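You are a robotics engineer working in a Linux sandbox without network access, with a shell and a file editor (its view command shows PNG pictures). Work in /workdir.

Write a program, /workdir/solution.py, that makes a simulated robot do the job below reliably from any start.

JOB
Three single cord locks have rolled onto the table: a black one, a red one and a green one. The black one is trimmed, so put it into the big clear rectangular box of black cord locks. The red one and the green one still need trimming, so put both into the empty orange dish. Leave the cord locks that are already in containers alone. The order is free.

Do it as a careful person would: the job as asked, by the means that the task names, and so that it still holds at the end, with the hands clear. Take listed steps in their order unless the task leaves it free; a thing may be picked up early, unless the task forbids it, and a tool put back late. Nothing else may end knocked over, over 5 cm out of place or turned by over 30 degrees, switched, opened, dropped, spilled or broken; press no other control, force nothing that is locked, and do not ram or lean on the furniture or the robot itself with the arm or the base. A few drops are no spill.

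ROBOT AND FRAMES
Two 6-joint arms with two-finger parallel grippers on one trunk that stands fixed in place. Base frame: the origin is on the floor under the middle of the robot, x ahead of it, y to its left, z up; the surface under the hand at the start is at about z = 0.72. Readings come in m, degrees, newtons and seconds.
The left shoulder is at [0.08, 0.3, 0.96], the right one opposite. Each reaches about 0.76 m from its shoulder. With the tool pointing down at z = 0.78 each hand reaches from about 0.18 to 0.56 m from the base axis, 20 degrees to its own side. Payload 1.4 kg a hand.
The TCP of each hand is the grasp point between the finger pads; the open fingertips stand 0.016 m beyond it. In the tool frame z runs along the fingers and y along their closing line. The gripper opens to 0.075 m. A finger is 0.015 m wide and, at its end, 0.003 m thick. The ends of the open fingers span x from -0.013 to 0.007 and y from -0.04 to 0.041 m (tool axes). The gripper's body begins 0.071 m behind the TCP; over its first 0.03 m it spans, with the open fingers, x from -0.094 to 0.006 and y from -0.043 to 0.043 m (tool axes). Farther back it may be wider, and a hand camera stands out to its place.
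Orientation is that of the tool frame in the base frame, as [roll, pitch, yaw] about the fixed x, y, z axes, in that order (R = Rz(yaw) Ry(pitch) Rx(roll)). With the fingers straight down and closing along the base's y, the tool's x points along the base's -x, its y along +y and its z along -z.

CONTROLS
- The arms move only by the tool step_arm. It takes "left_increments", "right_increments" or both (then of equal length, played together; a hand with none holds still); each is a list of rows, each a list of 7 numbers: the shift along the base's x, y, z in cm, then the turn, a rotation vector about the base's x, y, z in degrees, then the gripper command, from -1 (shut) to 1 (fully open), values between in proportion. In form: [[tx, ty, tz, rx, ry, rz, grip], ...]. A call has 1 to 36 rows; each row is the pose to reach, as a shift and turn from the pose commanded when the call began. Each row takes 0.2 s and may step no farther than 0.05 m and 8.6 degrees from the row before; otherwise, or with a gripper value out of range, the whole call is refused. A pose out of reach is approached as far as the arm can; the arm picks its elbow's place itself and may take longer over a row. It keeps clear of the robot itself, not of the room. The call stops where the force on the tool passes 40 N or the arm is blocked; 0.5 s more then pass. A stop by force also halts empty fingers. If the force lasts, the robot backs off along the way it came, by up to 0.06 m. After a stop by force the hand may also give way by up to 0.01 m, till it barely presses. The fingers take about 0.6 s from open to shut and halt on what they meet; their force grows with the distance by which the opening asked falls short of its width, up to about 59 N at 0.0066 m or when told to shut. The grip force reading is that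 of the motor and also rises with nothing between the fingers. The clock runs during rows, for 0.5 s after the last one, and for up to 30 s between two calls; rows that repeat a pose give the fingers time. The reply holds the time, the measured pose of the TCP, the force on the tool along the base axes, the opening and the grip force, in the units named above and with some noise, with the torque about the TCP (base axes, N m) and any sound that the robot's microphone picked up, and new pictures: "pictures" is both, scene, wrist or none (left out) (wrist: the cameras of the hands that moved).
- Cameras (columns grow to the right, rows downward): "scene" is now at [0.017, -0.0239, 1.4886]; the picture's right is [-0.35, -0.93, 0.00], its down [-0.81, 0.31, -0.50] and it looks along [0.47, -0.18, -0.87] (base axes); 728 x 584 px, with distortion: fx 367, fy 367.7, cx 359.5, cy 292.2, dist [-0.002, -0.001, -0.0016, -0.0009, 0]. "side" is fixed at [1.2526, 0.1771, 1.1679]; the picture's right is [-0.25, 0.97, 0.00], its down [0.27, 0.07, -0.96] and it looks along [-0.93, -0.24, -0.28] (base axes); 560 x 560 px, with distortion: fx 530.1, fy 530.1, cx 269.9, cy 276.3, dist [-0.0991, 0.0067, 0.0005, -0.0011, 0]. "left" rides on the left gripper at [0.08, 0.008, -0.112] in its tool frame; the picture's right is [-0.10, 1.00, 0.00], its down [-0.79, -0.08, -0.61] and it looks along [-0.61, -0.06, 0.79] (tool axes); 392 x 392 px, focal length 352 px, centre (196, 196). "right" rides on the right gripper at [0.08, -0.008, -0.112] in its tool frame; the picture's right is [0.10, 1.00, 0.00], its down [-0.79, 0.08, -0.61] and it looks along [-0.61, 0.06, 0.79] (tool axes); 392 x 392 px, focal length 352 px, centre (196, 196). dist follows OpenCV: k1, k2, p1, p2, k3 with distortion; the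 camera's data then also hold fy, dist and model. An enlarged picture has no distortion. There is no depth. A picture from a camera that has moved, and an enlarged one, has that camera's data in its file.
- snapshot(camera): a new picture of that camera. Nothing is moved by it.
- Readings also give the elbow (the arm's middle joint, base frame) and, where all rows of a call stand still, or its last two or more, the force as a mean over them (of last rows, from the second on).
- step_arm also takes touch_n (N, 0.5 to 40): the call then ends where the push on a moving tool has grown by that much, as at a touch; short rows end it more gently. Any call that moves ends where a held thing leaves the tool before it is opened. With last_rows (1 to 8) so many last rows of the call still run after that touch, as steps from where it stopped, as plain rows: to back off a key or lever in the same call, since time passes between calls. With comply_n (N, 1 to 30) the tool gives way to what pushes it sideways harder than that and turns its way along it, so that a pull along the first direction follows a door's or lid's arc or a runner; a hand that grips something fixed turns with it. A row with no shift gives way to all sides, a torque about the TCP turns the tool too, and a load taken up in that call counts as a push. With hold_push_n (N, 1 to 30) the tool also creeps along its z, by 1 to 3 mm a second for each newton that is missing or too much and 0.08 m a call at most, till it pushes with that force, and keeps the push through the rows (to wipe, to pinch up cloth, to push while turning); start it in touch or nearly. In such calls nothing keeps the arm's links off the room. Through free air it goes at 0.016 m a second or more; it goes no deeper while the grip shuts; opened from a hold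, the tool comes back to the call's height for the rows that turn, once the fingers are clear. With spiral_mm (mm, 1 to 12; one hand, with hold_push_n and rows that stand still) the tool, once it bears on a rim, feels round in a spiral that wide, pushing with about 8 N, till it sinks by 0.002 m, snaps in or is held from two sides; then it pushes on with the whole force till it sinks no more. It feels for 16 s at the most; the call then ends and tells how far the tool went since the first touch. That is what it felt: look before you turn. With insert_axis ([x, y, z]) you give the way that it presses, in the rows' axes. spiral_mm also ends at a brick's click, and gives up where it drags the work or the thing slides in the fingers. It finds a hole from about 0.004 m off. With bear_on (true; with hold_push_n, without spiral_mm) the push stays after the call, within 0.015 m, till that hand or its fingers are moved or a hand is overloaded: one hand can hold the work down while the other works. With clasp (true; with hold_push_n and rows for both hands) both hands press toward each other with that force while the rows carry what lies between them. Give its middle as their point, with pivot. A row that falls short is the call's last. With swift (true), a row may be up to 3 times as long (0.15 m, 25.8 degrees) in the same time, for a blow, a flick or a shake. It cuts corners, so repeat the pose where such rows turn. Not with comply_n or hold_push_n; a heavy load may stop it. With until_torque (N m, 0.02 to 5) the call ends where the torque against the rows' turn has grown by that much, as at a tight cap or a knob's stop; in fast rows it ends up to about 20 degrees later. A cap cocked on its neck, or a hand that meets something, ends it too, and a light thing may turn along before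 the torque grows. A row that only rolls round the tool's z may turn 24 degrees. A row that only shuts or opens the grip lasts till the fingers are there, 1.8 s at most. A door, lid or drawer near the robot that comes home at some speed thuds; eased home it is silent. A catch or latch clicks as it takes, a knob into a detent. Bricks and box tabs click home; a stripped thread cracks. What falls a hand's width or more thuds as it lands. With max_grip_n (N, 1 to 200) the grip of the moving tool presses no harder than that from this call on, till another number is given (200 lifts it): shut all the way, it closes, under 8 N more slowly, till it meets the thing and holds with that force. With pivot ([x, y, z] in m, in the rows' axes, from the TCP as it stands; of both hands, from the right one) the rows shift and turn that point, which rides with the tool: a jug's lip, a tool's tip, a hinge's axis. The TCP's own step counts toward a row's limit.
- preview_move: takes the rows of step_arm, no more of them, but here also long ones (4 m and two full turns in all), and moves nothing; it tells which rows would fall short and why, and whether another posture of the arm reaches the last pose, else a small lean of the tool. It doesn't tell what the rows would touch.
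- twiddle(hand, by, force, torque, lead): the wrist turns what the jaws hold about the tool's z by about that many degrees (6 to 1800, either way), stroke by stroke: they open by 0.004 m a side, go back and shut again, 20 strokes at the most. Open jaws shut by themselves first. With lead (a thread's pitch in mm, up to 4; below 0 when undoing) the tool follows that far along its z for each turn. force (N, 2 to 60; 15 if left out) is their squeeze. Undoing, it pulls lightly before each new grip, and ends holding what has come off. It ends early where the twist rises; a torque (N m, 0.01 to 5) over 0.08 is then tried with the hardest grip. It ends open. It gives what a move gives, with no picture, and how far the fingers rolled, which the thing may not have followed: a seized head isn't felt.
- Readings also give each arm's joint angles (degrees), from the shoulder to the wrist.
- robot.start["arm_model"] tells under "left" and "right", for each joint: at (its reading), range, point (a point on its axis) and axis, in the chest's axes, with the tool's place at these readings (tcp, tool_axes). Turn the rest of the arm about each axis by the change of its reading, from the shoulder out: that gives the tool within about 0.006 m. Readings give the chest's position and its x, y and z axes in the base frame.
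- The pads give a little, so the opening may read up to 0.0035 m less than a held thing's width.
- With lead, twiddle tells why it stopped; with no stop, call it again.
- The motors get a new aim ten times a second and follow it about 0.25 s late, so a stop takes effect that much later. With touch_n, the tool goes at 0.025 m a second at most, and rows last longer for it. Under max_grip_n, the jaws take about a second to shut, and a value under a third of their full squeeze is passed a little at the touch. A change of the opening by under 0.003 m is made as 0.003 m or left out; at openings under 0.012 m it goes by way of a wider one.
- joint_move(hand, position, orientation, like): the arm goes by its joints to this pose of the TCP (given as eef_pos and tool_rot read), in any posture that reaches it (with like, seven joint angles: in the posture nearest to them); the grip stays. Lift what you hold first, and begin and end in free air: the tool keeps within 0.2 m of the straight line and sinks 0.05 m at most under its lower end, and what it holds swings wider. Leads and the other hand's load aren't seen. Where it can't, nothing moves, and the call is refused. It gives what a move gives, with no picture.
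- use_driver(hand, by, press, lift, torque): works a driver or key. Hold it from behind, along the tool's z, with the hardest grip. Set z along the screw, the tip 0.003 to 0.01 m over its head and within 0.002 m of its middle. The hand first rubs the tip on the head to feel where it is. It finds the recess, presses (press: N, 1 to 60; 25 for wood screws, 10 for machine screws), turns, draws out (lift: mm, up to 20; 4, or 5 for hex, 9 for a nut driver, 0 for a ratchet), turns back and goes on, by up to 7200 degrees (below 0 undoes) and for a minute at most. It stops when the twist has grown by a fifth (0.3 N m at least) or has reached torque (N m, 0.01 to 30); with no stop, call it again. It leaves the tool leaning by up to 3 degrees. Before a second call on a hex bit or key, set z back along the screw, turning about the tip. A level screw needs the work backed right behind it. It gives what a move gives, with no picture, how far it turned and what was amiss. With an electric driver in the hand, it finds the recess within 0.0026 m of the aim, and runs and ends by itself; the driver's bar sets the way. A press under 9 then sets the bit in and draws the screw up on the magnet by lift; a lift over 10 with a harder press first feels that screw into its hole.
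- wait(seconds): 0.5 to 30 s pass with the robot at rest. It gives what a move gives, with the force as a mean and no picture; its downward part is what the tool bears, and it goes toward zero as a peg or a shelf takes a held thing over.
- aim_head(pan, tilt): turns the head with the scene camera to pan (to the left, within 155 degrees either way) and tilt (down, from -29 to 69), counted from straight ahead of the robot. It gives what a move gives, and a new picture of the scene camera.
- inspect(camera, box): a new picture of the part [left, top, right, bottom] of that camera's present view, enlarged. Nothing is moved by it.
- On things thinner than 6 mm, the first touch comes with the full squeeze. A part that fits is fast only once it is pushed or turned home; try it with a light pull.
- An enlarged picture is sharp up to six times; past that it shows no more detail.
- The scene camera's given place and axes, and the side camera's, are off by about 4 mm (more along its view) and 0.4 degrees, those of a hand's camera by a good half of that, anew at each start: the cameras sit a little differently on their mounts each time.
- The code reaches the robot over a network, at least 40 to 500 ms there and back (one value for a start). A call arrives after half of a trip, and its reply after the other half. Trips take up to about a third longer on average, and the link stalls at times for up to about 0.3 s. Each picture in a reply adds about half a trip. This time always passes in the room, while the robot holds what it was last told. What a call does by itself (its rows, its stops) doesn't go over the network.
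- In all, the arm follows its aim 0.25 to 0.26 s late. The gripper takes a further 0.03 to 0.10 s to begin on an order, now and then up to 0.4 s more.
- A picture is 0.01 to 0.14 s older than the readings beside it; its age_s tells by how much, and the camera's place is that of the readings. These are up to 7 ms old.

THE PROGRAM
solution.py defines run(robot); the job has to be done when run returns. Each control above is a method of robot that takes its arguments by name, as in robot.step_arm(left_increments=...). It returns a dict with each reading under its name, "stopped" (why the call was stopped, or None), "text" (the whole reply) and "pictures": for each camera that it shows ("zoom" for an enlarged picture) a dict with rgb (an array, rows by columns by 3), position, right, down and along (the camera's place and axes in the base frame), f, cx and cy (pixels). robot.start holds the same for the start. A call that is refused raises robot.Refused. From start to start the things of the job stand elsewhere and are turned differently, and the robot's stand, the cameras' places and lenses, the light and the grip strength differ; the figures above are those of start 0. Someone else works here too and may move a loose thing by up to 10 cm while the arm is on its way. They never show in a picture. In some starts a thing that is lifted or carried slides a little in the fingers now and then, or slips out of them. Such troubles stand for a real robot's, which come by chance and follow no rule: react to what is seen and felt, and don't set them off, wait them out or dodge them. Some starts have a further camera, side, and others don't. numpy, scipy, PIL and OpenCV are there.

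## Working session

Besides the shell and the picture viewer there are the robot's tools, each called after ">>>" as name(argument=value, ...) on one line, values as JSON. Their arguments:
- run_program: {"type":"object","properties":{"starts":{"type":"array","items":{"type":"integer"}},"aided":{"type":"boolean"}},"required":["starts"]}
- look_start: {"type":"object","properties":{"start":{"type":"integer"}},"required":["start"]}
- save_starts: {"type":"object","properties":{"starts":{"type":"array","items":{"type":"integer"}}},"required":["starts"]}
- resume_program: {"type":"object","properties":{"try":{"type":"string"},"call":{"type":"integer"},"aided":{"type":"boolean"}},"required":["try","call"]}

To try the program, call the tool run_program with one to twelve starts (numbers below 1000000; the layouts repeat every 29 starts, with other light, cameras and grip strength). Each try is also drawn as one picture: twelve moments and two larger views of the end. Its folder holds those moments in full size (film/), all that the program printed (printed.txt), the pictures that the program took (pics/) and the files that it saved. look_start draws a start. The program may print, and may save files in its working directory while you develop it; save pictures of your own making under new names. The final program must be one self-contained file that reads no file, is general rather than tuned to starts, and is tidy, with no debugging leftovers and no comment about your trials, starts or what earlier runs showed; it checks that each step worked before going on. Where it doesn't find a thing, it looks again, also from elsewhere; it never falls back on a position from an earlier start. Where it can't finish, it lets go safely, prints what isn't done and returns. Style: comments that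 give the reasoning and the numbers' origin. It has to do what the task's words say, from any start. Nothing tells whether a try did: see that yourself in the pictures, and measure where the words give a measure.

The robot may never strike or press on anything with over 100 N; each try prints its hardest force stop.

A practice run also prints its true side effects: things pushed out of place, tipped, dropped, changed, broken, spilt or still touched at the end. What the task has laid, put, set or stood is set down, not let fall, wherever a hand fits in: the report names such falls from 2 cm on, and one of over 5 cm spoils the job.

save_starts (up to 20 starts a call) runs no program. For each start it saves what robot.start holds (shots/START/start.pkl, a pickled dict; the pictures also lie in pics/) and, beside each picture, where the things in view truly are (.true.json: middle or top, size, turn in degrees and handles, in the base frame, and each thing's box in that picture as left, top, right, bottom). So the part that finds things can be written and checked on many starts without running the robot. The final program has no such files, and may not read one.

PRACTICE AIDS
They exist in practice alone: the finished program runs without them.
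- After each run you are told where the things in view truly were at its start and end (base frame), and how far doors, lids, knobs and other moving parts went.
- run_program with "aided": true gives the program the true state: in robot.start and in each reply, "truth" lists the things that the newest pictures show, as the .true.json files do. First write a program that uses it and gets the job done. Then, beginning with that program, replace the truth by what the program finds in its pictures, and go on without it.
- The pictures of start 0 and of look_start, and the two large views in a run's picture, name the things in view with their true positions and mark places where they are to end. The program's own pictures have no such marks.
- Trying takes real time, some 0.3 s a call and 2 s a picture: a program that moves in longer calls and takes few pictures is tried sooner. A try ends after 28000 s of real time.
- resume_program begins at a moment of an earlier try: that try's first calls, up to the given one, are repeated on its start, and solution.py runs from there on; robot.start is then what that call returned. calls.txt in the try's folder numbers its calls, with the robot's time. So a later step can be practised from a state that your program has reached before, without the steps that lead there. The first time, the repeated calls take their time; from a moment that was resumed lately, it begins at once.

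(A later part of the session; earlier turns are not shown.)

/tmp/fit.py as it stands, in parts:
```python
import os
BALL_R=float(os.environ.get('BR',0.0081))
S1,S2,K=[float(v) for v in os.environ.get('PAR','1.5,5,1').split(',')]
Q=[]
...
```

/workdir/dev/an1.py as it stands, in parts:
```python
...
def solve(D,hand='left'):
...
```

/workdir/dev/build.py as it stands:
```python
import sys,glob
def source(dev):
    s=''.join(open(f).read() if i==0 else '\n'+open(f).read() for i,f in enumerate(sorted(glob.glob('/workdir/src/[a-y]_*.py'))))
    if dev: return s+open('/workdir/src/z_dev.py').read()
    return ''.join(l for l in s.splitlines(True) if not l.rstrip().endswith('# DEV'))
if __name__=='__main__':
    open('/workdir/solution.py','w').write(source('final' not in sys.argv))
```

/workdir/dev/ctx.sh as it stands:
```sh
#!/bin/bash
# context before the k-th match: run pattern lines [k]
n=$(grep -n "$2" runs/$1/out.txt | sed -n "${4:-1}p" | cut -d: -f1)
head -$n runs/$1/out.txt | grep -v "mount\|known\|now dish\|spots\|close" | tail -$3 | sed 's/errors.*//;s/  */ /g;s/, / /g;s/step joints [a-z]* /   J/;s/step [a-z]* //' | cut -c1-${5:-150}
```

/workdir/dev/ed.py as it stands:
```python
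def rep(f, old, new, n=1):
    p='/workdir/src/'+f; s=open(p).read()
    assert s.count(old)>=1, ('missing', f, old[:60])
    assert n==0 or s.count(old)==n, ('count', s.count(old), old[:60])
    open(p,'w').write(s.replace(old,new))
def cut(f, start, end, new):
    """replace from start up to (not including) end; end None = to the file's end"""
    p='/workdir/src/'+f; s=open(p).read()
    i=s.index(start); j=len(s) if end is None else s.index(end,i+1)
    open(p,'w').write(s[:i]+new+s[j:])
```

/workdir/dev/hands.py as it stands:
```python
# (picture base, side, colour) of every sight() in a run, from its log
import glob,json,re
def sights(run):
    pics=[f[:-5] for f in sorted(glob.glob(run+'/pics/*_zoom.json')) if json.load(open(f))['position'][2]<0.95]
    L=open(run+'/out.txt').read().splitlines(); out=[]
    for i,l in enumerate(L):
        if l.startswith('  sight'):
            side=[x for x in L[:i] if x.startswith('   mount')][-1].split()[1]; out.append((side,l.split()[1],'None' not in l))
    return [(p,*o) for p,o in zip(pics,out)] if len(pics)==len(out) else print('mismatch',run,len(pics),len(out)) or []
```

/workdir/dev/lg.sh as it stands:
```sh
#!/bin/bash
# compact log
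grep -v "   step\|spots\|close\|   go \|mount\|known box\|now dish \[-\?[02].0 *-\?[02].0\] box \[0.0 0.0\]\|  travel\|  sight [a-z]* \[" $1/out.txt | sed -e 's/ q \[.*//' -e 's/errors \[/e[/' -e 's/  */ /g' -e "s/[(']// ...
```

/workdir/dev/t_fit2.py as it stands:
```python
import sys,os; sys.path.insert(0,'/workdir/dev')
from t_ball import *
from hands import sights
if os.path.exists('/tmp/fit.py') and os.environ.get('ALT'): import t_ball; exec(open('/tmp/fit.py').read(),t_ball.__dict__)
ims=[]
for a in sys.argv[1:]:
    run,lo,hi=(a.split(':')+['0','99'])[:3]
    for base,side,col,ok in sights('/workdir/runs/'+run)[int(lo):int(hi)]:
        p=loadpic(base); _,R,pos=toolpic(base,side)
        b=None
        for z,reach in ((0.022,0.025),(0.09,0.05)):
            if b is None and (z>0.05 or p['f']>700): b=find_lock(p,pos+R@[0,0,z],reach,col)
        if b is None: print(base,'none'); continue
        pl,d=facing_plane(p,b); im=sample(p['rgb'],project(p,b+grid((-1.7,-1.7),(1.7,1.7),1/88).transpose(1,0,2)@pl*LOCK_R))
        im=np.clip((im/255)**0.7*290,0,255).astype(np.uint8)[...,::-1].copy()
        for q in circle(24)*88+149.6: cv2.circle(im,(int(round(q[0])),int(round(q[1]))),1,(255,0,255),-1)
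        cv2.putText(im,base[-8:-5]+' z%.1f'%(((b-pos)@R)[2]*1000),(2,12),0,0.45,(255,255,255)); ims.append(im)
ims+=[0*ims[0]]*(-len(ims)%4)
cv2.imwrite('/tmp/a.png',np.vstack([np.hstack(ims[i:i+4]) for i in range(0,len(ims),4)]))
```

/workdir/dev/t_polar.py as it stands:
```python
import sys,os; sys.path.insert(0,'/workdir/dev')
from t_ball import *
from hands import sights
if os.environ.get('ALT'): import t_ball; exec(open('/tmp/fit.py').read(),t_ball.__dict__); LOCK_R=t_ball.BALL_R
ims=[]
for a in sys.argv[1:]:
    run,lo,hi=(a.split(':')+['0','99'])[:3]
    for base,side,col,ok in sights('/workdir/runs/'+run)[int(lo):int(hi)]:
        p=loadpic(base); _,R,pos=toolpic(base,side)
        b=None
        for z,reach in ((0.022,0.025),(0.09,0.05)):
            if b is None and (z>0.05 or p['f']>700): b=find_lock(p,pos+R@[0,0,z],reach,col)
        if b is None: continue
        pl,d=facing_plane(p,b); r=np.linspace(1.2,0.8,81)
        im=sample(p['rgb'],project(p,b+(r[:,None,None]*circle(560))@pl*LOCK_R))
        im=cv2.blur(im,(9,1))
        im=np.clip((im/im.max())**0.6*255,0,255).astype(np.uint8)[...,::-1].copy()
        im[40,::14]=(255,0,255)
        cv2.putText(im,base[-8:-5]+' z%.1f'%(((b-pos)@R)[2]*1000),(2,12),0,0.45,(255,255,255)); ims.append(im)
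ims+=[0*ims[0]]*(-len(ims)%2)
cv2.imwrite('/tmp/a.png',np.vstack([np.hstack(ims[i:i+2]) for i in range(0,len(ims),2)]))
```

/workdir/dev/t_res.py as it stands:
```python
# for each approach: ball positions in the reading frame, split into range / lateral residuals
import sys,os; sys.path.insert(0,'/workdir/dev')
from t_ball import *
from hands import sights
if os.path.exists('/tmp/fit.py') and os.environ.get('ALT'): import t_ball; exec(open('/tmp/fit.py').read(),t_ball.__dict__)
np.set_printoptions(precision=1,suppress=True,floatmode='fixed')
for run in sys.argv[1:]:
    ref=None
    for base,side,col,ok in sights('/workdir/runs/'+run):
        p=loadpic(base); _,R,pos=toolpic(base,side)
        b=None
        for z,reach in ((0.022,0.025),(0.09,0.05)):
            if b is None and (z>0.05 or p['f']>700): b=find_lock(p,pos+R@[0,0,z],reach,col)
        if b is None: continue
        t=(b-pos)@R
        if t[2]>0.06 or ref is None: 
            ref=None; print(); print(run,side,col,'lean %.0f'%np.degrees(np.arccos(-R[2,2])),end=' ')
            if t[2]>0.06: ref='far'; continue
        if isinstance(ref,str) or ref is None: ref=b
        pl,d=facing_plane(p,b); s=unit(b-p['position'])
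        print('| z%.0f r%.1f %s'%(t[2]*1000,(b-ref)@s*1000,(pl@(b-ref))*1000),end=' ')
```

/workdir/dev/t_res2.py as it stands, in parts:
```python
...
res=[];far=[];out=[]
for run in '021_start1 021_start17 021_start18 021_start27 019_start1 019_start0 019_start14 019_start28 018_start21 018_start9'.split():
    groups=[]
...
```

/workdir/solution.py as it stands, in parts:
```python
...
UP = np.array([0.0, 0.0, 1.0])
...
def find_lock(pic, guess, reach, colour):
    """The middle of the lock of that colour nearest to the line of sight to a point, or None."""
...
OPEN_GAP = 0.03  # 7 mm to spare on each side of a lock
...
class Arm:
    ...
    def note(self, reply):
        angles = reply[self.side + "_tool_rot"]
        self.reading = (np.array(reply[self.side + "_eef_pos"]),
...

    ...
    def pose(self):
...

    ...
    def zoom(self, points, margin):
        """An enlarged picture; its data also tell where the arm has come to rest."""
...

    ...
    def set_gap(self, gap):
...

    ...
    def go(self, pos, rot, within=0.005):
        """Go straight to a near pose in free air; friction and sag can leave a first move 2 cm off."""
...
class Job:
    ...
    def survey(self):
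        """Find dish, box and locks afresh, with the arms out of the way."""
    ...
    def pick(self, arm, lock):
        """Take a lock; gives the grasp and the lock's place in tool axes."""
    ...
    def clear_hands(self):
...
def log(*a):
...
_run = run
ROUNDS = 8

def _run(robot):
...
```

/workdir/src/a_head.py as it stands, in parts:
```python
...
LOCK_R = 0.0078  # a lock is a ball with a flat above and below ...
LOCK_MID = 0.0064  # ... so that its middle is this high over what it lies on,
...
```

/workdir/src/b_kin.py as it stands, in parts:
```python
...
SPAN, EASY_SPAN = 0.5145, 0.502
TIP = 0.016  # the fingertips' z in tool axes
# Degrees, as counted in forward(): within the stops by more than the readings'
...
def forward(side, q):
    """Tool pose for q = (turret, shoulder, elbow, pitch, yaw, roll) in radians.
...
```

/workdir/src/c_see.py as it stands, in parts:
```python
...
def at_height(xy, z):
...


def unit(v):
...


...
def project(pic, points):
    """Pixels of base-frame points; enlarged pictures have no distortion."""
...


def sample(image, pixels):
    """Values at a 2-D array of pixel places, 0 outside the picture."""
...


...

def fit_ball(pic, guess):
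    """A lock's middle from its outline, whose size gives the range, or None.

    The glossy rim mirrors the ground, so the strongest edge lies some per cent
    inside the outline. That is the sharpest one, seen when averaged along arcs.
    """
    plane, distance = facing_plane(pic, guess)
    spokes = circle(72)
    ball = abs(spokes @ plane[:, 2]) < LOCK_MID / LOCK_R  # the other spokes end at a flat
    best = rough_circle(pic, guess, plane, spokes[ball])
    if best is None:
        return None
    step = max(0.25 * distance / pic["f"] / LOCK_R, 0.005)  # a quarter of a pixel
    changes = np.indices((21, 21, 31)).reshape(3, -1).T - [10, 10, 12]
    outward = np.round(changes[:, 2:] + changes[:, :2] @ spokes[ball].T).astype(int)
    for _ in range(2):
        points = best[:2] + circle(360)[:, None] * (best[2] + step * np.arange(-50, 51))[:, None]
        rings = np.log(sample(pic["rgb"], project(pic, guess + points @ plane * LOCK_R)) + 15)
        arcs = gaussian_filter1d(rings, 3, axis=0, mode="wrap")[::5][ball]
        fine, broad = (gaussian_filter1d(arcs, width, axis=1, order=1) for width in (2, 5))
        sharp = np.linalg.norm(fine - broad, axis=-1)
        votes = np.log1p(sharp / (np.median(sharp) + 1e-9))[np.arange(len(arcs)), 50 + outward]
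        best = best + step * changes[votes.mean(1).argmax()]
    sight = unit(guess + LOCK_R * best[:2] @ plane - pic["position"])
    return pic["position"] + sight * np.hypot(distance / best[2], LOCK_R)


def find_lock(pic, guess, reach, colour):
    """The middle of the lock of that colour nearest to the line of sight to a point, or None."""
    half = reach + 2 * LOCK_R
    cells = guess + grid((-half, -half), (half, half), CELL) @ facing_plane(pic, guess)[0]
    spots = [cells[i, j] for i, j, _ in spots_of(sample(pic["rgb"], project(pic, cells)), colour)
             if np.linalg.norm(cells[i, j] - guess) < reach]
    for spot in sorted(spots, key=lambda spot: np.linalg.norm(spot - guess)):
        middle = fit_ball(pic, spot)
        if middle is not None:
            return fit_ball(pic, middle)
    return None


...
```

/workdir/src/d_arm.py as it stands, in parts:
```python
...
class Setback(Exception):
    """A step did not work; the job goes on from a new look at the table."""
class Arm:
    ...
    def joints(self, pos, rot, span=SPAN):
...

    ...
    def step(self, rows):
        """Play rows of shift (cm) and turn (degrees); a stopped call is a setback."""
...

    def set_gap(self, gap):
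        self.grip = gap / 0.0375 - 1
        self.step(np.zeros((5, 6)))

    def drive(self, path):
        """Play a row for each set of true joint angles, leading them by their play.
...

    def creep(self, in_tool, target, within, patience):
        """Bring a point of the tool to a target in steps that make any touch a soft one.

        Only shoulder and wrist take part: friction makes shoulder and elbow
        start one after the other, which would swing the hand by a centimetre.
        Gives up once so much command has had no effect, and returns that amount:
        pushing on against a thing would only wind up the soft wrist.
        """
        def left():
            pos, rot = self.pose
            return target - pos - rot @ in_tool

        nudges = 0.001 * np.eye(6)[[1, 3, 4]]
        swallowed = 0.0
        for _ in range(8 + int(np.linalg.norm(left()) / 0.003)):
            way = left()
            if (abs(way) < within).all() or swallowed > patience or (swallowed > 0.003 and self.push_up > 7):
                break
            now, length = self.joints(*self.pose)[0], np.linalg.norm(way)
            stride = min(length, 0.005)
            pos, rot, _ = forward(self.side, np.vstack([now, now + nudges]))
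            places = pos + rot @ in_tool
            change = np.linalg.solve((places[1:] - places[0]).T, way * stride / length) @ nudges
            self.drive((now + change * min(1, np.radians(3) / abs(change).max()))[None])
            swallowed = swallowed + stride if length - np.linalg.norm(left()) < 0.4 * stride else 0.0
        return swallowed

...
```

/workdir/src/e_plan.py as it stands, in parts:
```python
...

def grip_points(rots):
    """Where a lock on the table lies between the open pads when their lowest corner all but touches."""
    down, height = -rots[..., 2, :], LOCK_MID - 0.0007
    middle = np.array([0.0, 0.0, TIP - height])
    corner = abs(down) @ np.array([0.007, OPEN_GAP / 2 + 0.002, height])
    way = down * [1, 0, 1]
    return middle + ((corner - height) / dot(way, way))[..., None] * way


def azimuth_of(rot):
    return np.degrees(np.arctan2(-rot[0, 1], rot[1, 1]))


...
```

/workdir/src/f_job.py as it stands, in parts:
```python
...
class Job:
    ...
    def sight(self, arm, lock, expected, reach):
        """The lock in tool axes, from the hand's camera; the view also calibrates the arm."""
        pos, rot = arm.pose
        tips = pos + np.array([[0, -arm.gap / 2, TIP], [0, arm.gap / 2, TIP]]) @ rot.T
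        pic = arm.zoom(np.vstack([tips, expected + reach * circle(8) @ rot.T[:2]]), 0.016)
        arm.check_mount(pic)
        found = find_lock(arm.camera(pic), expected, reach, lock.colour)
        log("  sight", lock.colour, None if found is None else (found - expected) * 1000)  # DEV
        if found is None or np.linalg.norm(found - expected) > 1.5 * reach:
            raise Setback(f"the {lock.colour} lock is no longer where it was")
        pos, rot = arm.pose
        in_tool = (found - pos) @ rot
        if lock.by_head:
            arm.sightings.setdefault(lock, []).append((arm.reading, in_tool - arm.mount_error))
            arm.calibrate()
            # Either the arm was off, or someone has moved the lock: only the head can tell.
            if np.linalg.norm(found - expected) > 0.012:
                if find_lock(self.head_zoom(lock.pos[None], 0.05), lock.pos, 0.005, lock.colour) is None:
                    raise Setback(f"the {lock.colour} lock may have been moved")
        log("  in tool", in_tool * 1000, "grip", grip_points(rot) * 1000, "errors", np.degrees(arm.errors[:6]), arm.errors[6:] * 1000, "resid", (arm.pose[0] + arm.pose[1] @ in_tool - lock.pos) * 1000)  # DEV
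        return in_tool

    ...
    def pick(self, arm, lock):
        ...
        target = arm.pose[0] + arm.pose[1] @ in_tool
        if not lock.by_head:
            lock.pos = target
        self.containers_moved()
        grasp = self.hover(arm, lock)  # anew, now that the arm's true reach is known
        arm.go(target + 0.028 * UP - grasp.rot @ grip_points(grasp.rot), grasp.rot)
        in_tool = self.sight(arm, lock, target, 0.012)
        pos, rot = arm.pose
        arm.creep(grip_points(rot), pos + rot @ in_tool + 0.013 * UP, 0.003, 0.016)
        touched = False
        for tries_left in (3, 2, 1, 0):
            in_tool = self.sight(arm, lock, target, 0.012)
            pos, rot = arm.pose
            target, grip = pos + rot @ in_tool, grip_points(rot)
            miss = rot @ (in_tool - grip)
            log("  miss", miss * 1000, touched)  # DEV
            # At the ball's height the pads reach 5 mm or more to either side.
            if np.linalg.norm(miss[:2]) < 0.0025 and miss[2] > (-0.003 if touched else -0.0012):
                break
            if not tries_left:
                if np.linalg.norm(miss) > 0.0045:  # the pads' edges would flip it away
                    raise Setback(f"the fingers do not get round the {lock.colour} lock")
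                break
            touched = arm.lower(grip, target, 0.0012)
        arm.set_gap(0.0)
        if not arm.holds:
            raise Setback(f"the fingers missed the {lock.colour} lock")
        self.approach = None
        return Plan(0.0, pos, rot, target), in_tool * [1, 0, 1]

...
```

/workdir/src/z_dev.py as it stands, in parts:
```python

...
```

```bash
cd /workdir && cat > dev/xb.sh <<'E'
#!/bin/bash
# build with an experiment
cd /workdir; python3 dev/build.py; python3 - $1 <<'P'
import sys
s=open('/workdir/solution.py').read()
s=s.replace('ROUNDS = 8\n','ROUNDS = 8\n'+open(sys.argv[1]).read())
open('/workdir/solution.py','w').write(s)
compile(s,'x','exec')
P
E
chmod +x dev/xb.sh; cat > dev/x_pad.py <<'E'

_gp=grip_points; OFF=np.zeros(3)
def grip_points(r): return _gp(r)+OFF
def _run(robot):
    job=Job(robot); job.clear_hands(); job.survey()
    lock=[l for l in job.room.locks if l.colour=='green'][0]; arm=job.arms[1]
    for dz in (0,0.001,0.002,0.003,0.004,0.005):
        OFF[2]=dz
        try:
            g,t=job.pick(arm,lock)
            r=robot.wait(seconds=0.5); arm.note(r)
            pic=arm.zoom((arm.pose[0]+arm.pose[1]@t)[None],0.03); b=find_lock(pic,arm.pose[0]+arm.pose[1]@t,0.01,lock.colour)
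            log('PAD',dz*1000,'before',t*1000,'after',None if b is None else (b-arm.pose[0])@arm.pose[1]*1000,arm.gap,'moved',(arm.pose[0]-g.pos)*1000)
            arm.set_gap(OPEN_GAP); arm.go(arm.pose[0]+0.03*UP,arm.pose[1])
        except Setback as e:
            log('PAD',dz*1000,e); job.clear_hands(); job.survey(); lock=[l for l in job.room.locks if l.colour=='green'][0]
E
dev/xb.sh dev/x_pad.py
```

```text
(no output)
```

>>> run_program(starts=[1], aided=true)

```text
start 1: the program ran to its end; ended at 235 s after 184 calls; force stops 0; side effects: none; picture: runs/023_start1/film.png
truly, at the start (base frame, m): cord lock middle [0.658, 0.189, 0.726], turned -170.0 degrees; storage box middle [0.74, -0.105, 0.788], turned -174.0 degrees; cord lock middle [0.569, 0.212, 0.726], turned -62.0 degrees; plastic dish middle [0.381, -0.083, 0.739], turned -7.0 degrees; cord lock middle [0.459, 0.152, 0.726], turned -134.0 degrees; green cord lock plunger middle [0.454, 0.147, 0.726], slid to -0.0 (shut 0.0, open 0.003); black cord lock plunger middle [0.651, 0.188, 0.726], slid to -0.0 (shut 0.0, open 0.003); power lead middle [0.451, 0.311, 0.547]; power bank plug middle [0.377, 0.356, 0.548], turned 136.0 degrees; record key middle [0.512, 0.317, 0.561], slid to -0.0 (shut 0.0, open 0.001); carrying loop middle [0.44, 0.35, 0.535]; kitchen scale middle [0.595, -0.565, 0.729], turned -90.0 degrees; recorder fan middle [0.54, 0.334, 0.553], turned to 0.0 degrees (shut 0.0, open 360.0); kitchen scale tare button middle [0.509, -0.62, 0.739], slid to -0.0 (shut 0.0, open 0.002); recorder plug middle [0.543, 0.29, 0.55], turned 156.0 degrees; power bank middle [0.424, 0.421, 0.54], turned 136.0 degrees
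truly, at the end (base frame, m): cord lock middle [0.658, 0.189, 0.726], turned -170.0 degrees; storage box middle [0.74, -0.105, 0.788], turned -174.0 degrees; cord lock middle [0.569, 0.212, 0.726], turned -62.0 degrees; plastic dish middle [0.381, -0.083, 0.739], turned -7.0 degrees; cord lock middle [0.482, 0.182, 0.726], turned -138.0 degrees; kitchen scale tare button middle [0.509, -0.62, 0.739], slid to -0.0 (shut 0.0, open 0.002); kitchen scale middle [0.595, -0.565, 0.729], turned -90.0 degrees; green cord lock plunger middle [0.476, 0.177, 0.726], slid to -0.0 (shut 0.0, open 0.003); sanding block middle [0.55, -0.715, 0.735], turned -178.0 degrees; power bank plug middle [0.377, 0.356, 0.548], turned 136.0 degrees; red cord lock plunger middle [0.572, 0.206, 0.726], slid to -0.0 (shut 0.0, open 0.003); power bank middle [0.424, 0.421, 0.54], turned 136.0 degrees; carrying loop middle [0.44, 0.35, 0.535]; power lead middle [0.451, 0.311, 0.547]; record key middle [0.512, 0.317, 0.561], slid to -0.0 (shut 0.0, open 0.001); rubber stamp middle [0.525, -0.795, 0.759], turned -180.0 degrees
truly, parts that move: green cord lock plunger slides from 0 (shut) to 3 (open) mm: -0 at the start, -0 to -0 on the way, -0 at the end; black cord lock plunger slides from 0 (shut) to 3 (open) mm: -0 at the start, -0 to -0 on the way, -0 at the end; record key slides from 0 (shut) to 1 (open) mm: -0 at the start, -0 to -0 on the way, -0 at the end; recorder fan turns from 0 (shut) to 360 (open) degrees: 0 at the start, 0 to 0 on the way, 0 at the end; kitchen scale tare button slides from 0 (shut) to 2 (open) mm: -0 at the start, -0 to -0 on the way, -0 at the end; red cord lock plunger slides from 0 (shut) to 3 (open) mm: -0 at the start, -0 to -0 on the way, -0 at the end
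```

```bash
cd /workdir && dev/lg.sh runs/023_start1 140 | grep -v "^ grasp" | sed 's/ e\[.*resid/ r/;s/grip \[[^]]*\]//'
```

```text
survey dish [376.0 -84.0] box [ 733.0 -109.0] 6.5 [black, [656.8, 185.4, 726.4], 192.0, green, [458.3, 149.7, 726.4], 228.0, red, [568.4, 20
 in tool [-21.1 22.4 76.3]  r [-0.1 0.3 0.1]
 in tool [15.3 1.0 33.9]  r [-0.6 -0.7 1.2]
 in tool [ 8.2 -1.2 25.0]  r [-0.2 -0.4 0.7]
 miss [ 1.1 -0.8 -14.0] False
 in tool [ 0.8 -1.3 10.6]  r [-0.9 -1.7 2.1]
 miss [ 0.5 -1.2 2.8] False
PAD 0 before [ 0.8 -0.0 10.6] after [ 2.6 -0.2 9.7] 0.0146 moved [ 2.1 3.2 -0.0]
 in tool [-0.3 0.2 90.4]  r [ 1.9 1.5 -1.0]
 in tool [18.8 -1.5 37.5]  r [-0.2 1.9 0.8]
 in tool [ 7.2 -1.1 26.6]  r [0.3 1.3 0.8]
 miss [ 1.8 0.3 -14.1] False
 in tool [ 1.6 -1.2 9.8]  r [-0.6 -0.5 3.2]
 miss [-0.6 -2.4 3.4] False
PAD 1.0 before [ 1.6 -0.0 9.8] after [ 2.4 -0.0 12.5] 0.0146 moved [1.4 0.9 3.1]
 in tool [ 1.5 4.6 89.3]  r [ 0.1 4.0 -0.8]
 in tool [19.0 -1.6 41.0]  r [0.8 1.2 0.1]
 in tool [ 7.8 -1.7 25.8]  r [ 1.9 0.7 -0.3]
 miss [ 1.2 -1.3 -12.7] False
 in tool [ 3.7 0.2 11.7]  r [-0.4 -1.4 1.9]
 miss [-2.7 -2.2 1.8] False
 in tool [-0.6 1.6 21.7]  r [1.2 1.8 0.5]
 miss [ 2.6 4.6 -4.9] True
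 in tool [ 4.4 -1.3 12.1]  r [-1.1 -0.6 1.2]
 miss [-1.9 -3.7 0.9] False
PAD 2.0 before [ 4.4 -0.0 12.1] after [ 1.6 -0.1 14.3] 0.0144 moved [ 0.2 1.3 -0.4]
 in tool [ 1.9 3.2 90.7]  r [ 1.7 3.4 -0.5]
 in tool [18.2 0.5 41.9]  r [ 1.0 2.9 -0.2]
 in tool [ 7.4 0.3 28.4]  r [ 1.3 3.1 -0.0]
 miss [ 0.5 1.0 -14.0] False
 in tool [ 2.8 0.1 13.7]  r [-0.3 1.1 1.4]
 miss [-1.6 -1.5 1.1] False
PAD 3.0 the right arm stopped: stopped in row 4 right hand: the held thing left the tool; the commanded pose is now the measured one
survey dish [376.0 -84.0] box [ 730.0 -109.0] 6.000000000000001 [black, [656.8, 185.4, 726.4], 192.0, green, [469.2, 167.2, 726.4], 228.0, r
 in tool [-21.8 21.6 80.1]  r [-0.0 0.2 0.1]
 in tool [15.0 1.6 34.4]  r [-0.6 -0.4 1.0]
 in tool [10.2 -0.9 28.4]  r [-0.3 -0.5 0.8]
 miss [ 0.4 -0.9 -14.4] False
 in tool [ 2.4 -1.1 15.7]  r [-1.2 -1.4 1.4]
 miss [-0.1 -1.6 0.6] False
PAD 4.0 the fingers missed the green lock
survey dish [376.0 -84.0] box [ 733.0 -109.0] 6.5 [black, [656.9, 185.4, 726.4], 192.0, green, [480.9, 179.8, 726.4], 224.0, red, [568.4, 20
 in tool [-23.8 21.4 76.8]  r [-0.1 0.1 0.2]
 in tool [17.8 2.1 40.3]  r [0.3 1.1 0.2]
 in tool [ 8.0 -1.7 28.8]  r [0.5 0.5 0.1]
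 miss [ 2.1 -0.2 -12.5] False
 in tool [ 4.6 -3.6 21.4]  r [1.3 0.1 0.5]
 miss [ 2.5 -2.7 -4.1] True
 in tool [-4.4 0.0 16.0]  r [ 0.5 -0.0 1.1]
 miss [2.4 3.2 6.5] True
 in tool [ 8.3 0.3 24.4]  r [-0.2 0.6 0.4]
 miss [-0.5 -1.0 -7.9] True
PAD 5.0 the fingers do not get round the green lock
survey dish [376.0 -84.0] box [ 732.0 -109.0] 6.5 [black, [656.9, 185.4, 726.4], 192.0, green, [480.9, 179.8, 726.4], 224.0, red, [568.4, 20
```

```bash
cd /workdir && python3 - <<'E'
s=open('src/c_see.py').read()
f=s[s.index('def fit_ball'):s.index('def find_lock')]
f=f.replace('np.log(sample(pic["rgb"], project(pic, guess + points @ plane * LOCK_R)) + 15)','sample(pic["rgb"], project(pic, guess + points @ plane * LOCK_R)) ** GAM')
f=f.replace('np.log1p(sharp / (np.median(sharp) + 1e-9))','np.log1p(sharp / (np.median(sharp, axis=1, keepdims=True) + 1e-9))').replace('in (2, 5)','in (W1, W2)')
open('/tmp/fit.py','w').write('import os\nGAM,W1,W2=map(float,os.environ["PAR"].split(","))\n'+f)
E
sed -i "s/for run in '021_start1 /for run in '023_start1 021_start1 /; s/ 018_start21 018_start9'/'/" dev/t_res2.py; export OMP_NUM_THREADS=1; for PP in "0.2,2,5 1,2,5" "2.2,2,5 1,3,6"; do for P in $PP; do (echo $P $(ALT=1 PAR=$P python3 dev/t_res2.py)) & done; wait; done;  ALT=1 PAR=1,2,5 python3 dev/t_res.py 023_start1
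```

```text
1,2,5 mismatch /workdir/runs/023_start1 31 28 n 116 rms 1.22 p90 1.78 max 4.8 far median 3.93 mad 1.83 of 57
0.2,2,5 mismatch /workdir/runs/023_start1 31 28 n 116 rms 1.49 p90 2.33 max 5.9 far median 5.21 mad 1.92 of 59
1,3,6 mismatch /workdir/runs/023_start1 31 28 n 116 rms 1.36 p90 2.14 max 4.4 far median 3.49 mad 0.91 of 57
2.2,2,5 mismatch /workdir/runs/023_start1 31 28 n 116 rms 1.23 p90 1.96 max 4.1 far median 1.69 mad 1.80 of 55
mismatch /workdir/runs/023_start1 31 28
```

```bash
cd /workdir && python3 - <<'E'
s=open('dev/hands.py').read()
s=s.replace("if l.startswith('  sight'):","if l.startswith('PAD') and 'before' in l: out.append(out[-1])\n        if l.startswith('  sight'):")
open('dev/hands.py','w').write(s)
E
export OMP_NUM_THREADS=1; (ALT=1 PAR=2.2,2,5 python3 dev/t_res.py 023_start1 > /tmp/r1 &  ALT=1 PAR=2.2,2,5 python3 dev/t_res2.py v >/tmp/r2; wait); cat /tmp/r1 /tmp/r2
```

```text
023_start1 right green lean 30 | z34 r0.0 [0.0 0.0] | z26 r0.2 [-0.3 -0.8] | z12 r-3.4 [-1.7 -1.0] | z10 r-2.4 [0.1 0.0] 
023_start1 right green lean 35 | z38 r0.0 [0.0 0.0] | z27 r-1.0 [-0.9 -0.5] | z10 r-4.5 [-1.7  0.5] | z12 r-3.5 [-1.2  1.9] 
023_start1 right green lean 36 | z40 r0.0 [0.0 0.0] | z25 r-0.2 [-1.8 -1.2] | z12 r-3.8 [-2.2 -1.3] | z21 r-1.3 [-0.9 -0.2] | z12 r-4.0 [-1.1 -1.5] | z14 r-0.6 [ 0.5 -0.1] 
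023_start1 right green lean 36 | z42 r0.0 [0.0 0.0] | z28 r-0.4 [-0.7 -0.6] | z14 r-3.8 [-1.3 -1.2] 
023_start1 right green lean 35 | z33 r0.0 [0.0 0.0] | z28 r0.4 [-0.6 -0.6] | z18 r-0.0 [-0.9 -1.0] 
023_start1 right green lean 40 | z40 r0.0 [0.0 0.0] | z28 r-1.0 [-0.7 -0.9] | z21 r-0.9 [-2.6 -0.7] | z16 r-2.0 [-3.6 -0.2] | z25 r-0.7 [-1.2 -0.6] n 141 rms 1.26 p90 2.03 max 4.1 far median 1.69 mad 1.56 of 56
023_start1 green 113 [ 0.6  0.3 -3.1]
021_start1 red 143 [ 2.4 -2.7 -1.5  0.6]
021_start17 red 130 [ 0.2  0.0 -2.9]
021_start18 black 083 [-1.9  0.0  5.2]
019_start1 red 080 [ 3.7 -0.8 -0.4  0.4]
019_start14 green 094 [ 0.0  4.5 -0.2]
```

```bash
cd /workdir && sed -i 's/; LOCK_R=t_ball.BALL_R//' dev/t_polar.py && export ALT=1 PAR=2.2,2,5 && python3 dev/t_polar.py 023_start1:2:5 023_start1:7:10 023_start1:12:17 023_start1:19:21 && cp /tmp/a.png /tmp/b.png && python3 dev/t_fit2.py 023_start1:15:17 023_start1:19:21 && python3 -c "
import cv2,numpy as np
a,b=cv2.imread('/tmp/a.png'),cv2.imread('/tmp/b.png'); cv2.imwrite('/tmp/a.png',np.vstack([a[:,:1120],b]))"
```

```text
(no output)
```

View /tmp/a.png

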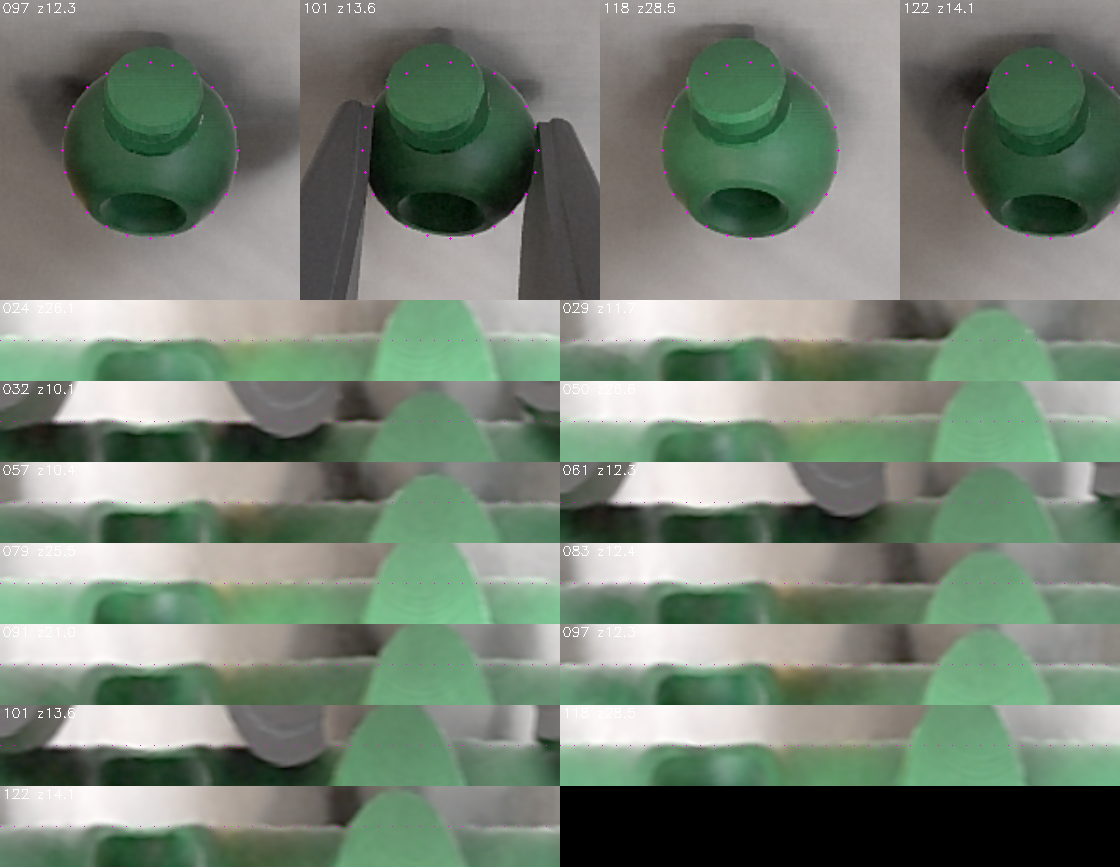

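```bash
cd /workdir && dev/ctx.sh 023_start1 "^PAD" 16 1 130; echo;  dev/ctx.sh 023_start1 "^PAD" 20 2 130
```

```text
 1 [442.0 168.5 770.1] gap 0.03 0.1 F [-3.3 -6.7 2.9] el 55.6 
    J1 [0.0 -0.56 -0.0 0.37 -0.04 0.0] [0.0 0.0 -0.0 0.0 -0.03 0.0] [0.1 -0.28 -0.48 0.75 -0.1 0.0] [0.25 -0.6 0.1 0.05 -0.05 0.05
 sight green [-0.2 -1.2 0.9]
 in tool [ 8.2 -1.2 25.0] grip [ 1.3 0.0 12.7] 
 miss [ 1.1 -0.8 -14.0] False
 1 [441.0 166.3 761.1] gap 0.03 0.1 F [0.8 0.6 0.4] el 55.6 
    J1 [0.0 -0.59 0.0 0.54 -0.23 -0.0] [0.0 0.0 0.0 0.0 0.0 -0.0] [-0.05 -0.94 0.11 0.08 0.02 -0.0] [0.25 -0.6 0.1 0.05 -0.05 0.05
 1 [442.4 167.4 760.1] gap 0.03 0.0 F [-8.0 -10.1 3.0] el 55.1 
    J1 [0.0 -0.17 0.0 0.82 -0.27 0.0] [0.0 0.0 0.0 0.0 0.0 0.0] [0.09 -0.28 0.17 0.48 -0.49 0.05] [0.25 -0.6 0.1 0.05 -0.05 0.05]
 1 [442.2 166.5 755.1] gap 0.03 0.0 F [-3.5 -6.1 1.1] el 55.1 
    J1 [0.0 -0.51 0.0 0.48 0.0 0.0] [0.0 0.0 0.0 0.0 0.0 0.0] [-0.05 -0.58 0.09 0.19 0.06 -0.03] [0.25 -0.6 0.1 0.05 -0.05 0.05]
 sight green [-0.5 -2.3 1.8]
 in tool [ 0.8 -1.3 10.6] grip [ 1.5 0.0 12.9] 
 miss [ 0.5 -1.2 2.8] False
 5 [444.5 169.6 755.3] gap 0.0146 12.4 F [-1.9 -3.1 1.3] el 55.3 
PAD 0 before [ 0.8 -0.0 10.6] after [ 2.6 -0.2 9.7] 0.0146 moved [ 2.1 3.2 -0.0]

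 1 [442.6 168.3 771.2] gap 0.0296 0.1 F [1.9 1.1 0.0] el 56.9 
    J1 [0.0 -0.57 -0.0 0.44 -0.07 0.0] [0.0 0.0 -0.0 0.0 -0.03 0.0] [0.02 -0.83 0.22 0.1 -0.22 -0.04] [0.25 -0.6 0.1 0.05 -0.05 -0
 sight green [-1.2 0.3 1.6]
 in tool [ 7.2 -1.1 26.6] grip [ 1.4 0.0 13.7] 
 miss [ 1.8 0.3 -14.1] False
 1 [444.0 168.2 768.7] gap 0.0296 0.0 F [-6.0 -7.1 2.1] el 56.9 
    J1 [0.0 -0.61 -0.0 0.73 -0.2 0.0] [0.0 0.0 -0.0 0.0 0.0 0.0] [-0.19 -0.2 -0.29 0.71 0.09 -0.11] [0.25 -0.6 0.1 0.05 -0.05 -0.0
 1 [441.9 168.8 762.1] gap 0.0296 0.1 F [-5.4 -7.6 2.7] el 56.9 
    J1 [0.0 -0.61 0.0 0.7 0.14 -0.0] [0.0 0.0 0.0 0.0 0.1 -0.0] [0.22 -0.72 -0.0 0.42 -0.15 0.11] [0.25 -0.6 0.1 0.05 0.05 -0.05]
 1 [443.1 169.2 761.2] gap 0.0296 0.0 F [-6.4 -7.3 2.7] el 57.0 
    J1 [-0.0 -0.1 0.0 0.54 -0.41 -0.0] [-0.0 0.0 0.0 0.0 -0.1 -0.0] [-0.06 -0.13 -0.09 0.52 0.02 -0.07] [0.25 -0.6 0.1 0.05 -0.05 
 1 [443.8 169.0 755.1] gap 0.0296 0.0 F [-4.0 -5.4 1.5] el 56.5 
    J1 [-0.0 -0.49 -0.0 0.46 0.0 -0.0] [-0.0 0.0 -0.0 0.0 0.0 -0.0] [-0.04 -0.94 0.52 0.22 -0.06 -0.03] [0.25 -0.6 0.1 0.05 -0.05 
 1 [444.2 169.4 756.7] gap 0.0296 0.2 F [7.3 9.7 -3.9] el 56.8 
    J1 [0.0 0.23 0.0 -0.26 0.21 0.0] [0.0 1.2 0.0 -0.1 0.1 0.0] [0.03 0.19 -0.08 0.09 -0.13 0.01] [0.25 0.6 0.1 -0.05 0.05 -0.05]
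 sight green [-0.9 -1.9 3.0]
 in tool [ 1.6 -1.2 9.8] grip [ 1.4 0.0 13.8] 
 miss [-0.6 -2.4 3.4] False
 5 [445.5 170.2 759.9] gap 0.0146 12.8 F [0.5 1.2 0.2] el 56.3 
PAD 1.0 before [ 1.6 -0.0 9.8] after [ 2.4 -0.0 12.5] 0.0146 moved [1.4 0.9 3.1]
```

```bash
cd /workdir && sed -n '18,26p' runs/023_start1/calls.txt | cut -c1-100; cat > dev/x_settle.py <<'E'

def _run(robot):
    s='right'
    def call(tag,rows,g=-0.2):
        global P
        r=robot.step_arm(**{s+'_increments':[list(x)+[0,0,0,g] for x in rows]},max_grip_n=12)
        p=np.array(r[s+'_eef_pos'])*1000
        log(tag,p-P,'F',r[s+'_contact_force']); P=p
    global P
    P=np.array(robot.start[s+'_eef_pos'])*1000
    Z=[(0,0,0)]
    for k in range(2):
        call('down',[(0,0,-0.4)]); call('down',[(0,0,-0.4)])
        for i in range(4): call(' z1',Z)
        call(' z5',Z*5); call(' z5',Z*5)
        call(' shut',Z*5,-0.6); call(' open',Z*5,-0.2)
        call('up',[(0,0,0.8)]); call('up',[(0,0,0.8)])
        r=robot.wait(seconds=2); p=np.array(r[s+'_eef_pos'])*1000; log(' wait',p-P); P=p
        call(' shut',Z*5,-0.6); call(' open',Z*5,-0.2)
        call('down+4',[(0,0,-0.4)]*5); call('down+4',[(0,0,-0.4)]*5); call(' shut',Z*5,-0.6); call(' open',Z*5,-0.2)
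E
dev/xb.sh dev/x_settle.py
```

```text
18 30.4 s step_arm
19 31.2 s step_arm
20 31.3 s inspect
21 32.4 s step_arm
22 33.2 s step_arm
23 34.0 s step_arm
24 34.1 s inspect
25 37.2 s step_arm
26 38.2 s wait
```

>>> resume_program(try="023_start1", call=16, aided=true)

```text
start 1: the program ran to its end; ended at 83 s after 38 calls; force stops 0; side effects: none; picture: runs/024_start1/film.png
truly, at the start (base frame, m): cord lock middle [0.658, 0.189, 0.726], turned -170.0 degrees; storage box middle [0.74, -0.105, 0.788], turned -174.0 degrees; cord lock middle [0.569, 0.212, 0.726], turned -62.0 degrees; plastic dish middle [0.381, -0.083, 0.739], turned -7.0 degrees; cord lock middle [0.459, 0.152, 0.726], turned -134.0 degrees; green cord lock plunger middle [0.454, 0.147, 0.726], slid to -0.0 (shut 0.0, open 0.003); black cord lock plunger middle [0.651, 0.188, 0.726], slid to -0.0 (shut 0.0, open 0.003); power lead middle [0.451, 0.311, 0.547]; power bank plug middle [0.377, 0.356, 0.548], turned 136.0 degrees; record key middle [0.512, 0.317, 0.561], slid to -0.0 (shut 0.0, open 0.001); carrying loop middle [0.44, 0.35, 0.535]; kitchen scale middle [0.595, -0.565, 0.729], turned -90.0 degrees; recorder fan middle [0.54, 0.334, 0.553], turned to 0.0 degrees (shut 0.0, open 360.0); kitchen scale tare button middle [0.509, -0.62, 0.739], slid to -0.0 (shut 0.0, open 0.002); recorder plug middle [0.543, 0.29, 0.55], turned 156.0 degrees; power bank middle [0.424, 0.421, 0.54], turned 136.0 degrees
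truly, at the end (base frame, m): cord lock middle [0.658, 0.189, 0.726], turned -170.0 degrees; storage box middle [0.74, -0.105, 0.788], turned -174.0 degrees; cord lock middle [0.569, 0.212, 0.726], turned -62.0 degrees; plastic dish middle [0.381, -0.083, 0.739], turned -7.0 degrees; cord lock middle [0.459, 0.152, 0.726], turned -134.0 degrees; green cord lock plunger middle [0.454, 0.147, 0.726], slid to -0.0 (shut 0.0, open 0.003); black cord lock plunger middle [0.651, 0.188, 0.726], slid to -0.0 (shut 0.0, open 0.003); power lead middle [0.451, 0.311, 0.547]; record key middle [0.512, 0.317, 0.561], slid to -0.0 (shut 0.0, open 0.001); recorder plug middle [0.543, 0.29, 0.55], turned 156.0 degrees; recorder fan middle [0.54, 0.334, 0.553], turned to 0.0 degrees (shut 0.0, open 360.0); carrying loop middle [0.44, 0.35, 0.535]; data recorder middle [0.548, 0.333, 0.54], turned 156.0 degrees; power bank plug middle [0.377, 0.356, 0.548], turned 136.0 degrees; power bank middle [0.424, 0.421, 0.54], turned 136.0 degrees; cardboard carton middle [0.465, 0.385, 0.46], turned -159.0 degrees
truly, parts that move: green cord lock plunger slides from 0 (shut) to 3 (open) mm: -0 at the start, -0 to -0 on the way, -0 at the end; black cord lock plunger slides from 0 (shut) to 3 (open) mm: -0 at the start, -0 to -0 on the way, -0 at the end; record key slides from 0 (shut) to 1 (open) mm: -0 at the start, -0 to -0 on the way, -0 at the end; recorder fan turns from 0 (shut) to 360 (open) degrees: 0 at the start, 0 to 0 on the way, 0 at the end; kitchen scale tare button slides from 0 (shut) to 2 (open) mm: -0 at the start, -0 to -0 on the way, -0 at the end
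```

```bash
cd /workdir && cat runs/024*/out.txt | sed 's/  */ /g' | paste - - | cut -c1-130
```

```text
down [-0.3 0.8 -1.1] F [-3.0, -3.9, 1.5]	down [ 0.0 1.1 -3.8] F [0.0, -1.9, 2.4]
 z1 [-0.1 0.0 0.0] F [-0.8, -1.0, 1.6]	 z1 [ 0.0 0.0 -0.1] F [0.2, -1.0, 1.8]
 z1 [-0.1 0.0 0.0] F [-0.3, -0.9, 1.5]	 z1 [ 0.0 0.0 -0.1] F [-0.5, -1.2, 1.7]
 z5 [-0.2 0.0 -0.1] F [0.1, -1.7, 1.6]	 z5 [-0.1 0.0 -0.2] F [-0.2, -1.7, 1.4]
 shut [ 0.0 0.2 -1.6] F [-1.3, -2.5, 2.2]	 open [-0.2 0.2 -0.1] F [-1.0, -1.7, 1.4]
up [-2.2 -3.1 -0.1] F [-3.8, -5.0, -0.1]	up [-0.2 -1.0 2.9] F [-2.7, -3.2, -2.7]
 wait [-0.2 0.2 -0.1]	 shut [0.3 1.0 0.4] F [-1.2, -1.5, -1.6]
 open [-0.1 0.2 0.2] F [1.5, 1.8, -1.0]	down+4 [1.0 0.9 0.1] F [2.0, 2.7, -0.5]
down+4 [ 1.0 0.7 -0.1] F [1.5, 2.4, -0.2]	 shut [ 0.0 -0.1 0.0] F [-1.4, -1.2, 0.0]
 open [ 0.3 -0.1 -0.1] F [0.6, 1.2, 1.1]	down [ 0.3 1.1 -0.4] F [0.7, 1.3, 0.5]
down [-0.2 0.5 -1.3] F [3.4, 4.2, -0.1]	 z1 [-0.1 0.0 -0.2] F [0.7, 0.6, 1.3]
 z1 [-0.1 0.0 -0.1] F [1.2, 1.1, 1.1]	 z1 [ 0.0 -0.1 -0.1] F [1.5, 0.7, 0.9]
 z1 [ 0.0 0.0 -0.1] F [1.1, 1.2, 2.2]	 z5 [-0.2 -0.1 -0.2] F [-0.1, 1.1, 0.4]
 z5 [-0.3 0.1 -0.2] F [0.8, 0.9, 1.4]	 shut [-0.6 0.1 -2.8] F [1.4, 1.7, 1.3]
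 open [-0.1 0.0 -0.1] F [-1.1, -3.0, 0.8]	up [-1.0 -2.1 -0.6] F [-0.8, 0.6, -1.8]
up [-2.0 -2.8 0.1] F [0.3, 0.4, -3.2]	 wait [0.1 0.1 0.2]
 shut [1.5 0.2 4.0] F [-1.7, -3.4, -1.7]	 open [1.1 1.1 0.7] F [3.8, 4.2, -1.1]
down+4 [-0.3 0.5 -0.6] F [1.3, 1.0, -0.3]	down+4 [ 0.6 1.2 -0.2] F [0.8, 1.0, 0.7]
 shut [ 0.0 -0.3 -0.7] F [1.2, 1.4, 0.7]	 open [-0.4 1.1 3.2] F [-4.2, -3.8, 1.4]
```

```bash
cd /workdir && unset ALT PAR; python3 - <<'E'
import sys; sys.path.insert(0,'dev')
from ed import *
rep('c_see.py','rings = np.log(sample(pic["rgb"], project(pic, guess + points @ plane * LOCK_R)) + 15)','rings = sample(pic["rgb"], project(pic, guess + points @ plane * LOCK_R)) ** 2  # light, undoing the gamma')
rep('c_see.py','''votes = np.log1p(sharp / (np.median(sharp) + 1e-9))[np.arange(len(arcs)), 50 + outward]
        best = best + step * changes[votes.mean(1).argmax()]''','''votes = np.log1p(sharp / (np.median(sharp, 1, keepdims=True) + 1e-9))
        best = best + step * changes[votes[np.arange(len(arcs)), 50 + outward].mean(1).argmax()]''')
cut('e_plan.py','def grip_points','def azimuth_of','''def grip_points(rots):
    """Where a lock on the table lies between the open pads when their lowest corner all but touches.

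    It is then as far from the pad's end as from its lower edge.
    """
    down = -rots[..., 2, :]
    height = LOCK_MID - 0.0007 - abs(down[..., 1]) * (OPEN_GAP / 2 + 0.002)
    inset = height / (abs(down[..., 0]) + np.maximum(down[..., 2], 0.1))
    return np.stack([np.sign(down[..., 0]) * (TIP_HALF - inset), 0 * inset, TIP - inset], -1)


''')
rep('b_kin.py',"TIP = 0.016  # the fingertips' z in tool axes","TIP, TIP_HALF = 0.016, 0.0053  # the fingertips' z in tool axes, and half their width")
cut('d_arm.py','    def creep',None,'''    def way(self, in_tool, target):
        pos, rot = self.pose
        return target - pos - rot @ in_tool

    def creep(self, in_tool, target, within, patience=0.016):
        """Bring a point of the tool to a target in steps that make any touch a soft one.

        Only shoulder and wrist take part: friction makes shoulder and elbow
        start one after the other, which would swing the hand by a centimetre.
        Gives up once so much command has had no effect, and returns that amount:
        pushing on against a thing would only wind up the soft wrist.
        """
        nudges = 0.001 * np.eye(6)[[1, 3, 4]]
        swallowed = 0.0
        for _ in range(8 + int(np.linalg.norm(self.way(in_tool, target)) / 0.003)):
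            way = self.way(in_tool, target)
            length = np.linalg.norm(way)
            if 0 < way[2] < 0.004:  # a little too low is not worth reversing the shoulder
                way[2] = 0
            if (abs(way) < within).all() or swallowed > patience or (swallowed > 0.003 and self.push_up > 7):
                break
            now, stride = self.joints(*self.pose)[0], min(np.linalg.norm(way), 0.005)
            pos, rot, _ = forward(self.side, np.vstack([now, now + nudges]))
            places = pos + rot @ in_tool
            change = np.linalg.solve((places[1:] - places[0]).T, stride * unit(way)) @ nudges
            self.drive((now + change * min(1, np.radians(3) / abs(change).max()))[None])
            gained = length - np.linalg.norm(self.way(in_tool, target))
            swallowed = swallowed + stride if gained < 0.4 * stride else 0.0
        return swallowed

    def lower(self, in_tool, target, within):
        """Creep to just over a target, then straight down; tells whether something was in the way.

        Moving jaws shake the joints on by some millimetres the way they last
        went. So this ends going down, and a push is taken off again.
        """
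        way = self.way(in_tool, target)
        if np.linalg.norm(way[:2]) > 1.5 * within or way[2] < -0.008:
            if way[2] > -0.009:
                self.creep(in_tool, target + 0.013 * UP, 0.004)
            self.creep(in_tool, target + 0.005 * UP, np.array([within, within, 0.003]))
        below = at_height(target - self.way(in_tool, target), target[2])
        swallowed = self.creep(in_tool, below, np.array([np.inf, np.inf, 0.0007]), 0.006)
        if swallowed > 0.003:
            self.step([[0, 0, 100 * swallowed, 0, 0, 0]])
        return swallowed > 0.003
''')
rep('d_arm.py','''    def set_gap(self, gap):
        self.grip = gap / 0.0375 - 1
        self.step(np.zeros((5, 6)))''','''    def set_gap(self, gap, sink=0.0):
        self.grip = gap / 0.0375 - 1
        self.step([[0, 0, -100 * sink, 0, 0, 0]] * 5)''')
rep('f_job.py','pos + rot @ in_tool + 0.013 * UP, 0.003, 0.016)','pos + rot @ in_tool + 0.014 * UP, 0.003)')
cut('f_job.py',"            # At the ball's height","        if not arm.holds:\n            raise Setback(f\"the fingers missed",'''            # At the ball's height the pads reach 5 mm or more to either side.
            if np.linalg.norm(miss[:2]) < 0.0027 and miss[2] > (-0.0025 if touched else -0.0015):
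                break
            if not tries_left:
                if np.linalg.norm(miss) > 0.0045:  # the pads' edges would flip it away
                    raise Setback(f"the fingers do not get round the {lock.colour} lock")
                break
            touched = arm.lower(grip, target, 0.0015)
        arm.set_gap(0.0, sink=max(-miss[2], 0))
''')
rep('f_job.py','''        log("  sight", lock.colour''','''        if found is not None and reach < 0.02:  # the range is as good as the ball is large
            found = fit_ball(arm.zoom(found[None], 0.014), found)
        log("  sight", lock.colour''')
E
python3 dev/build.py
```

```text
(no output)
```

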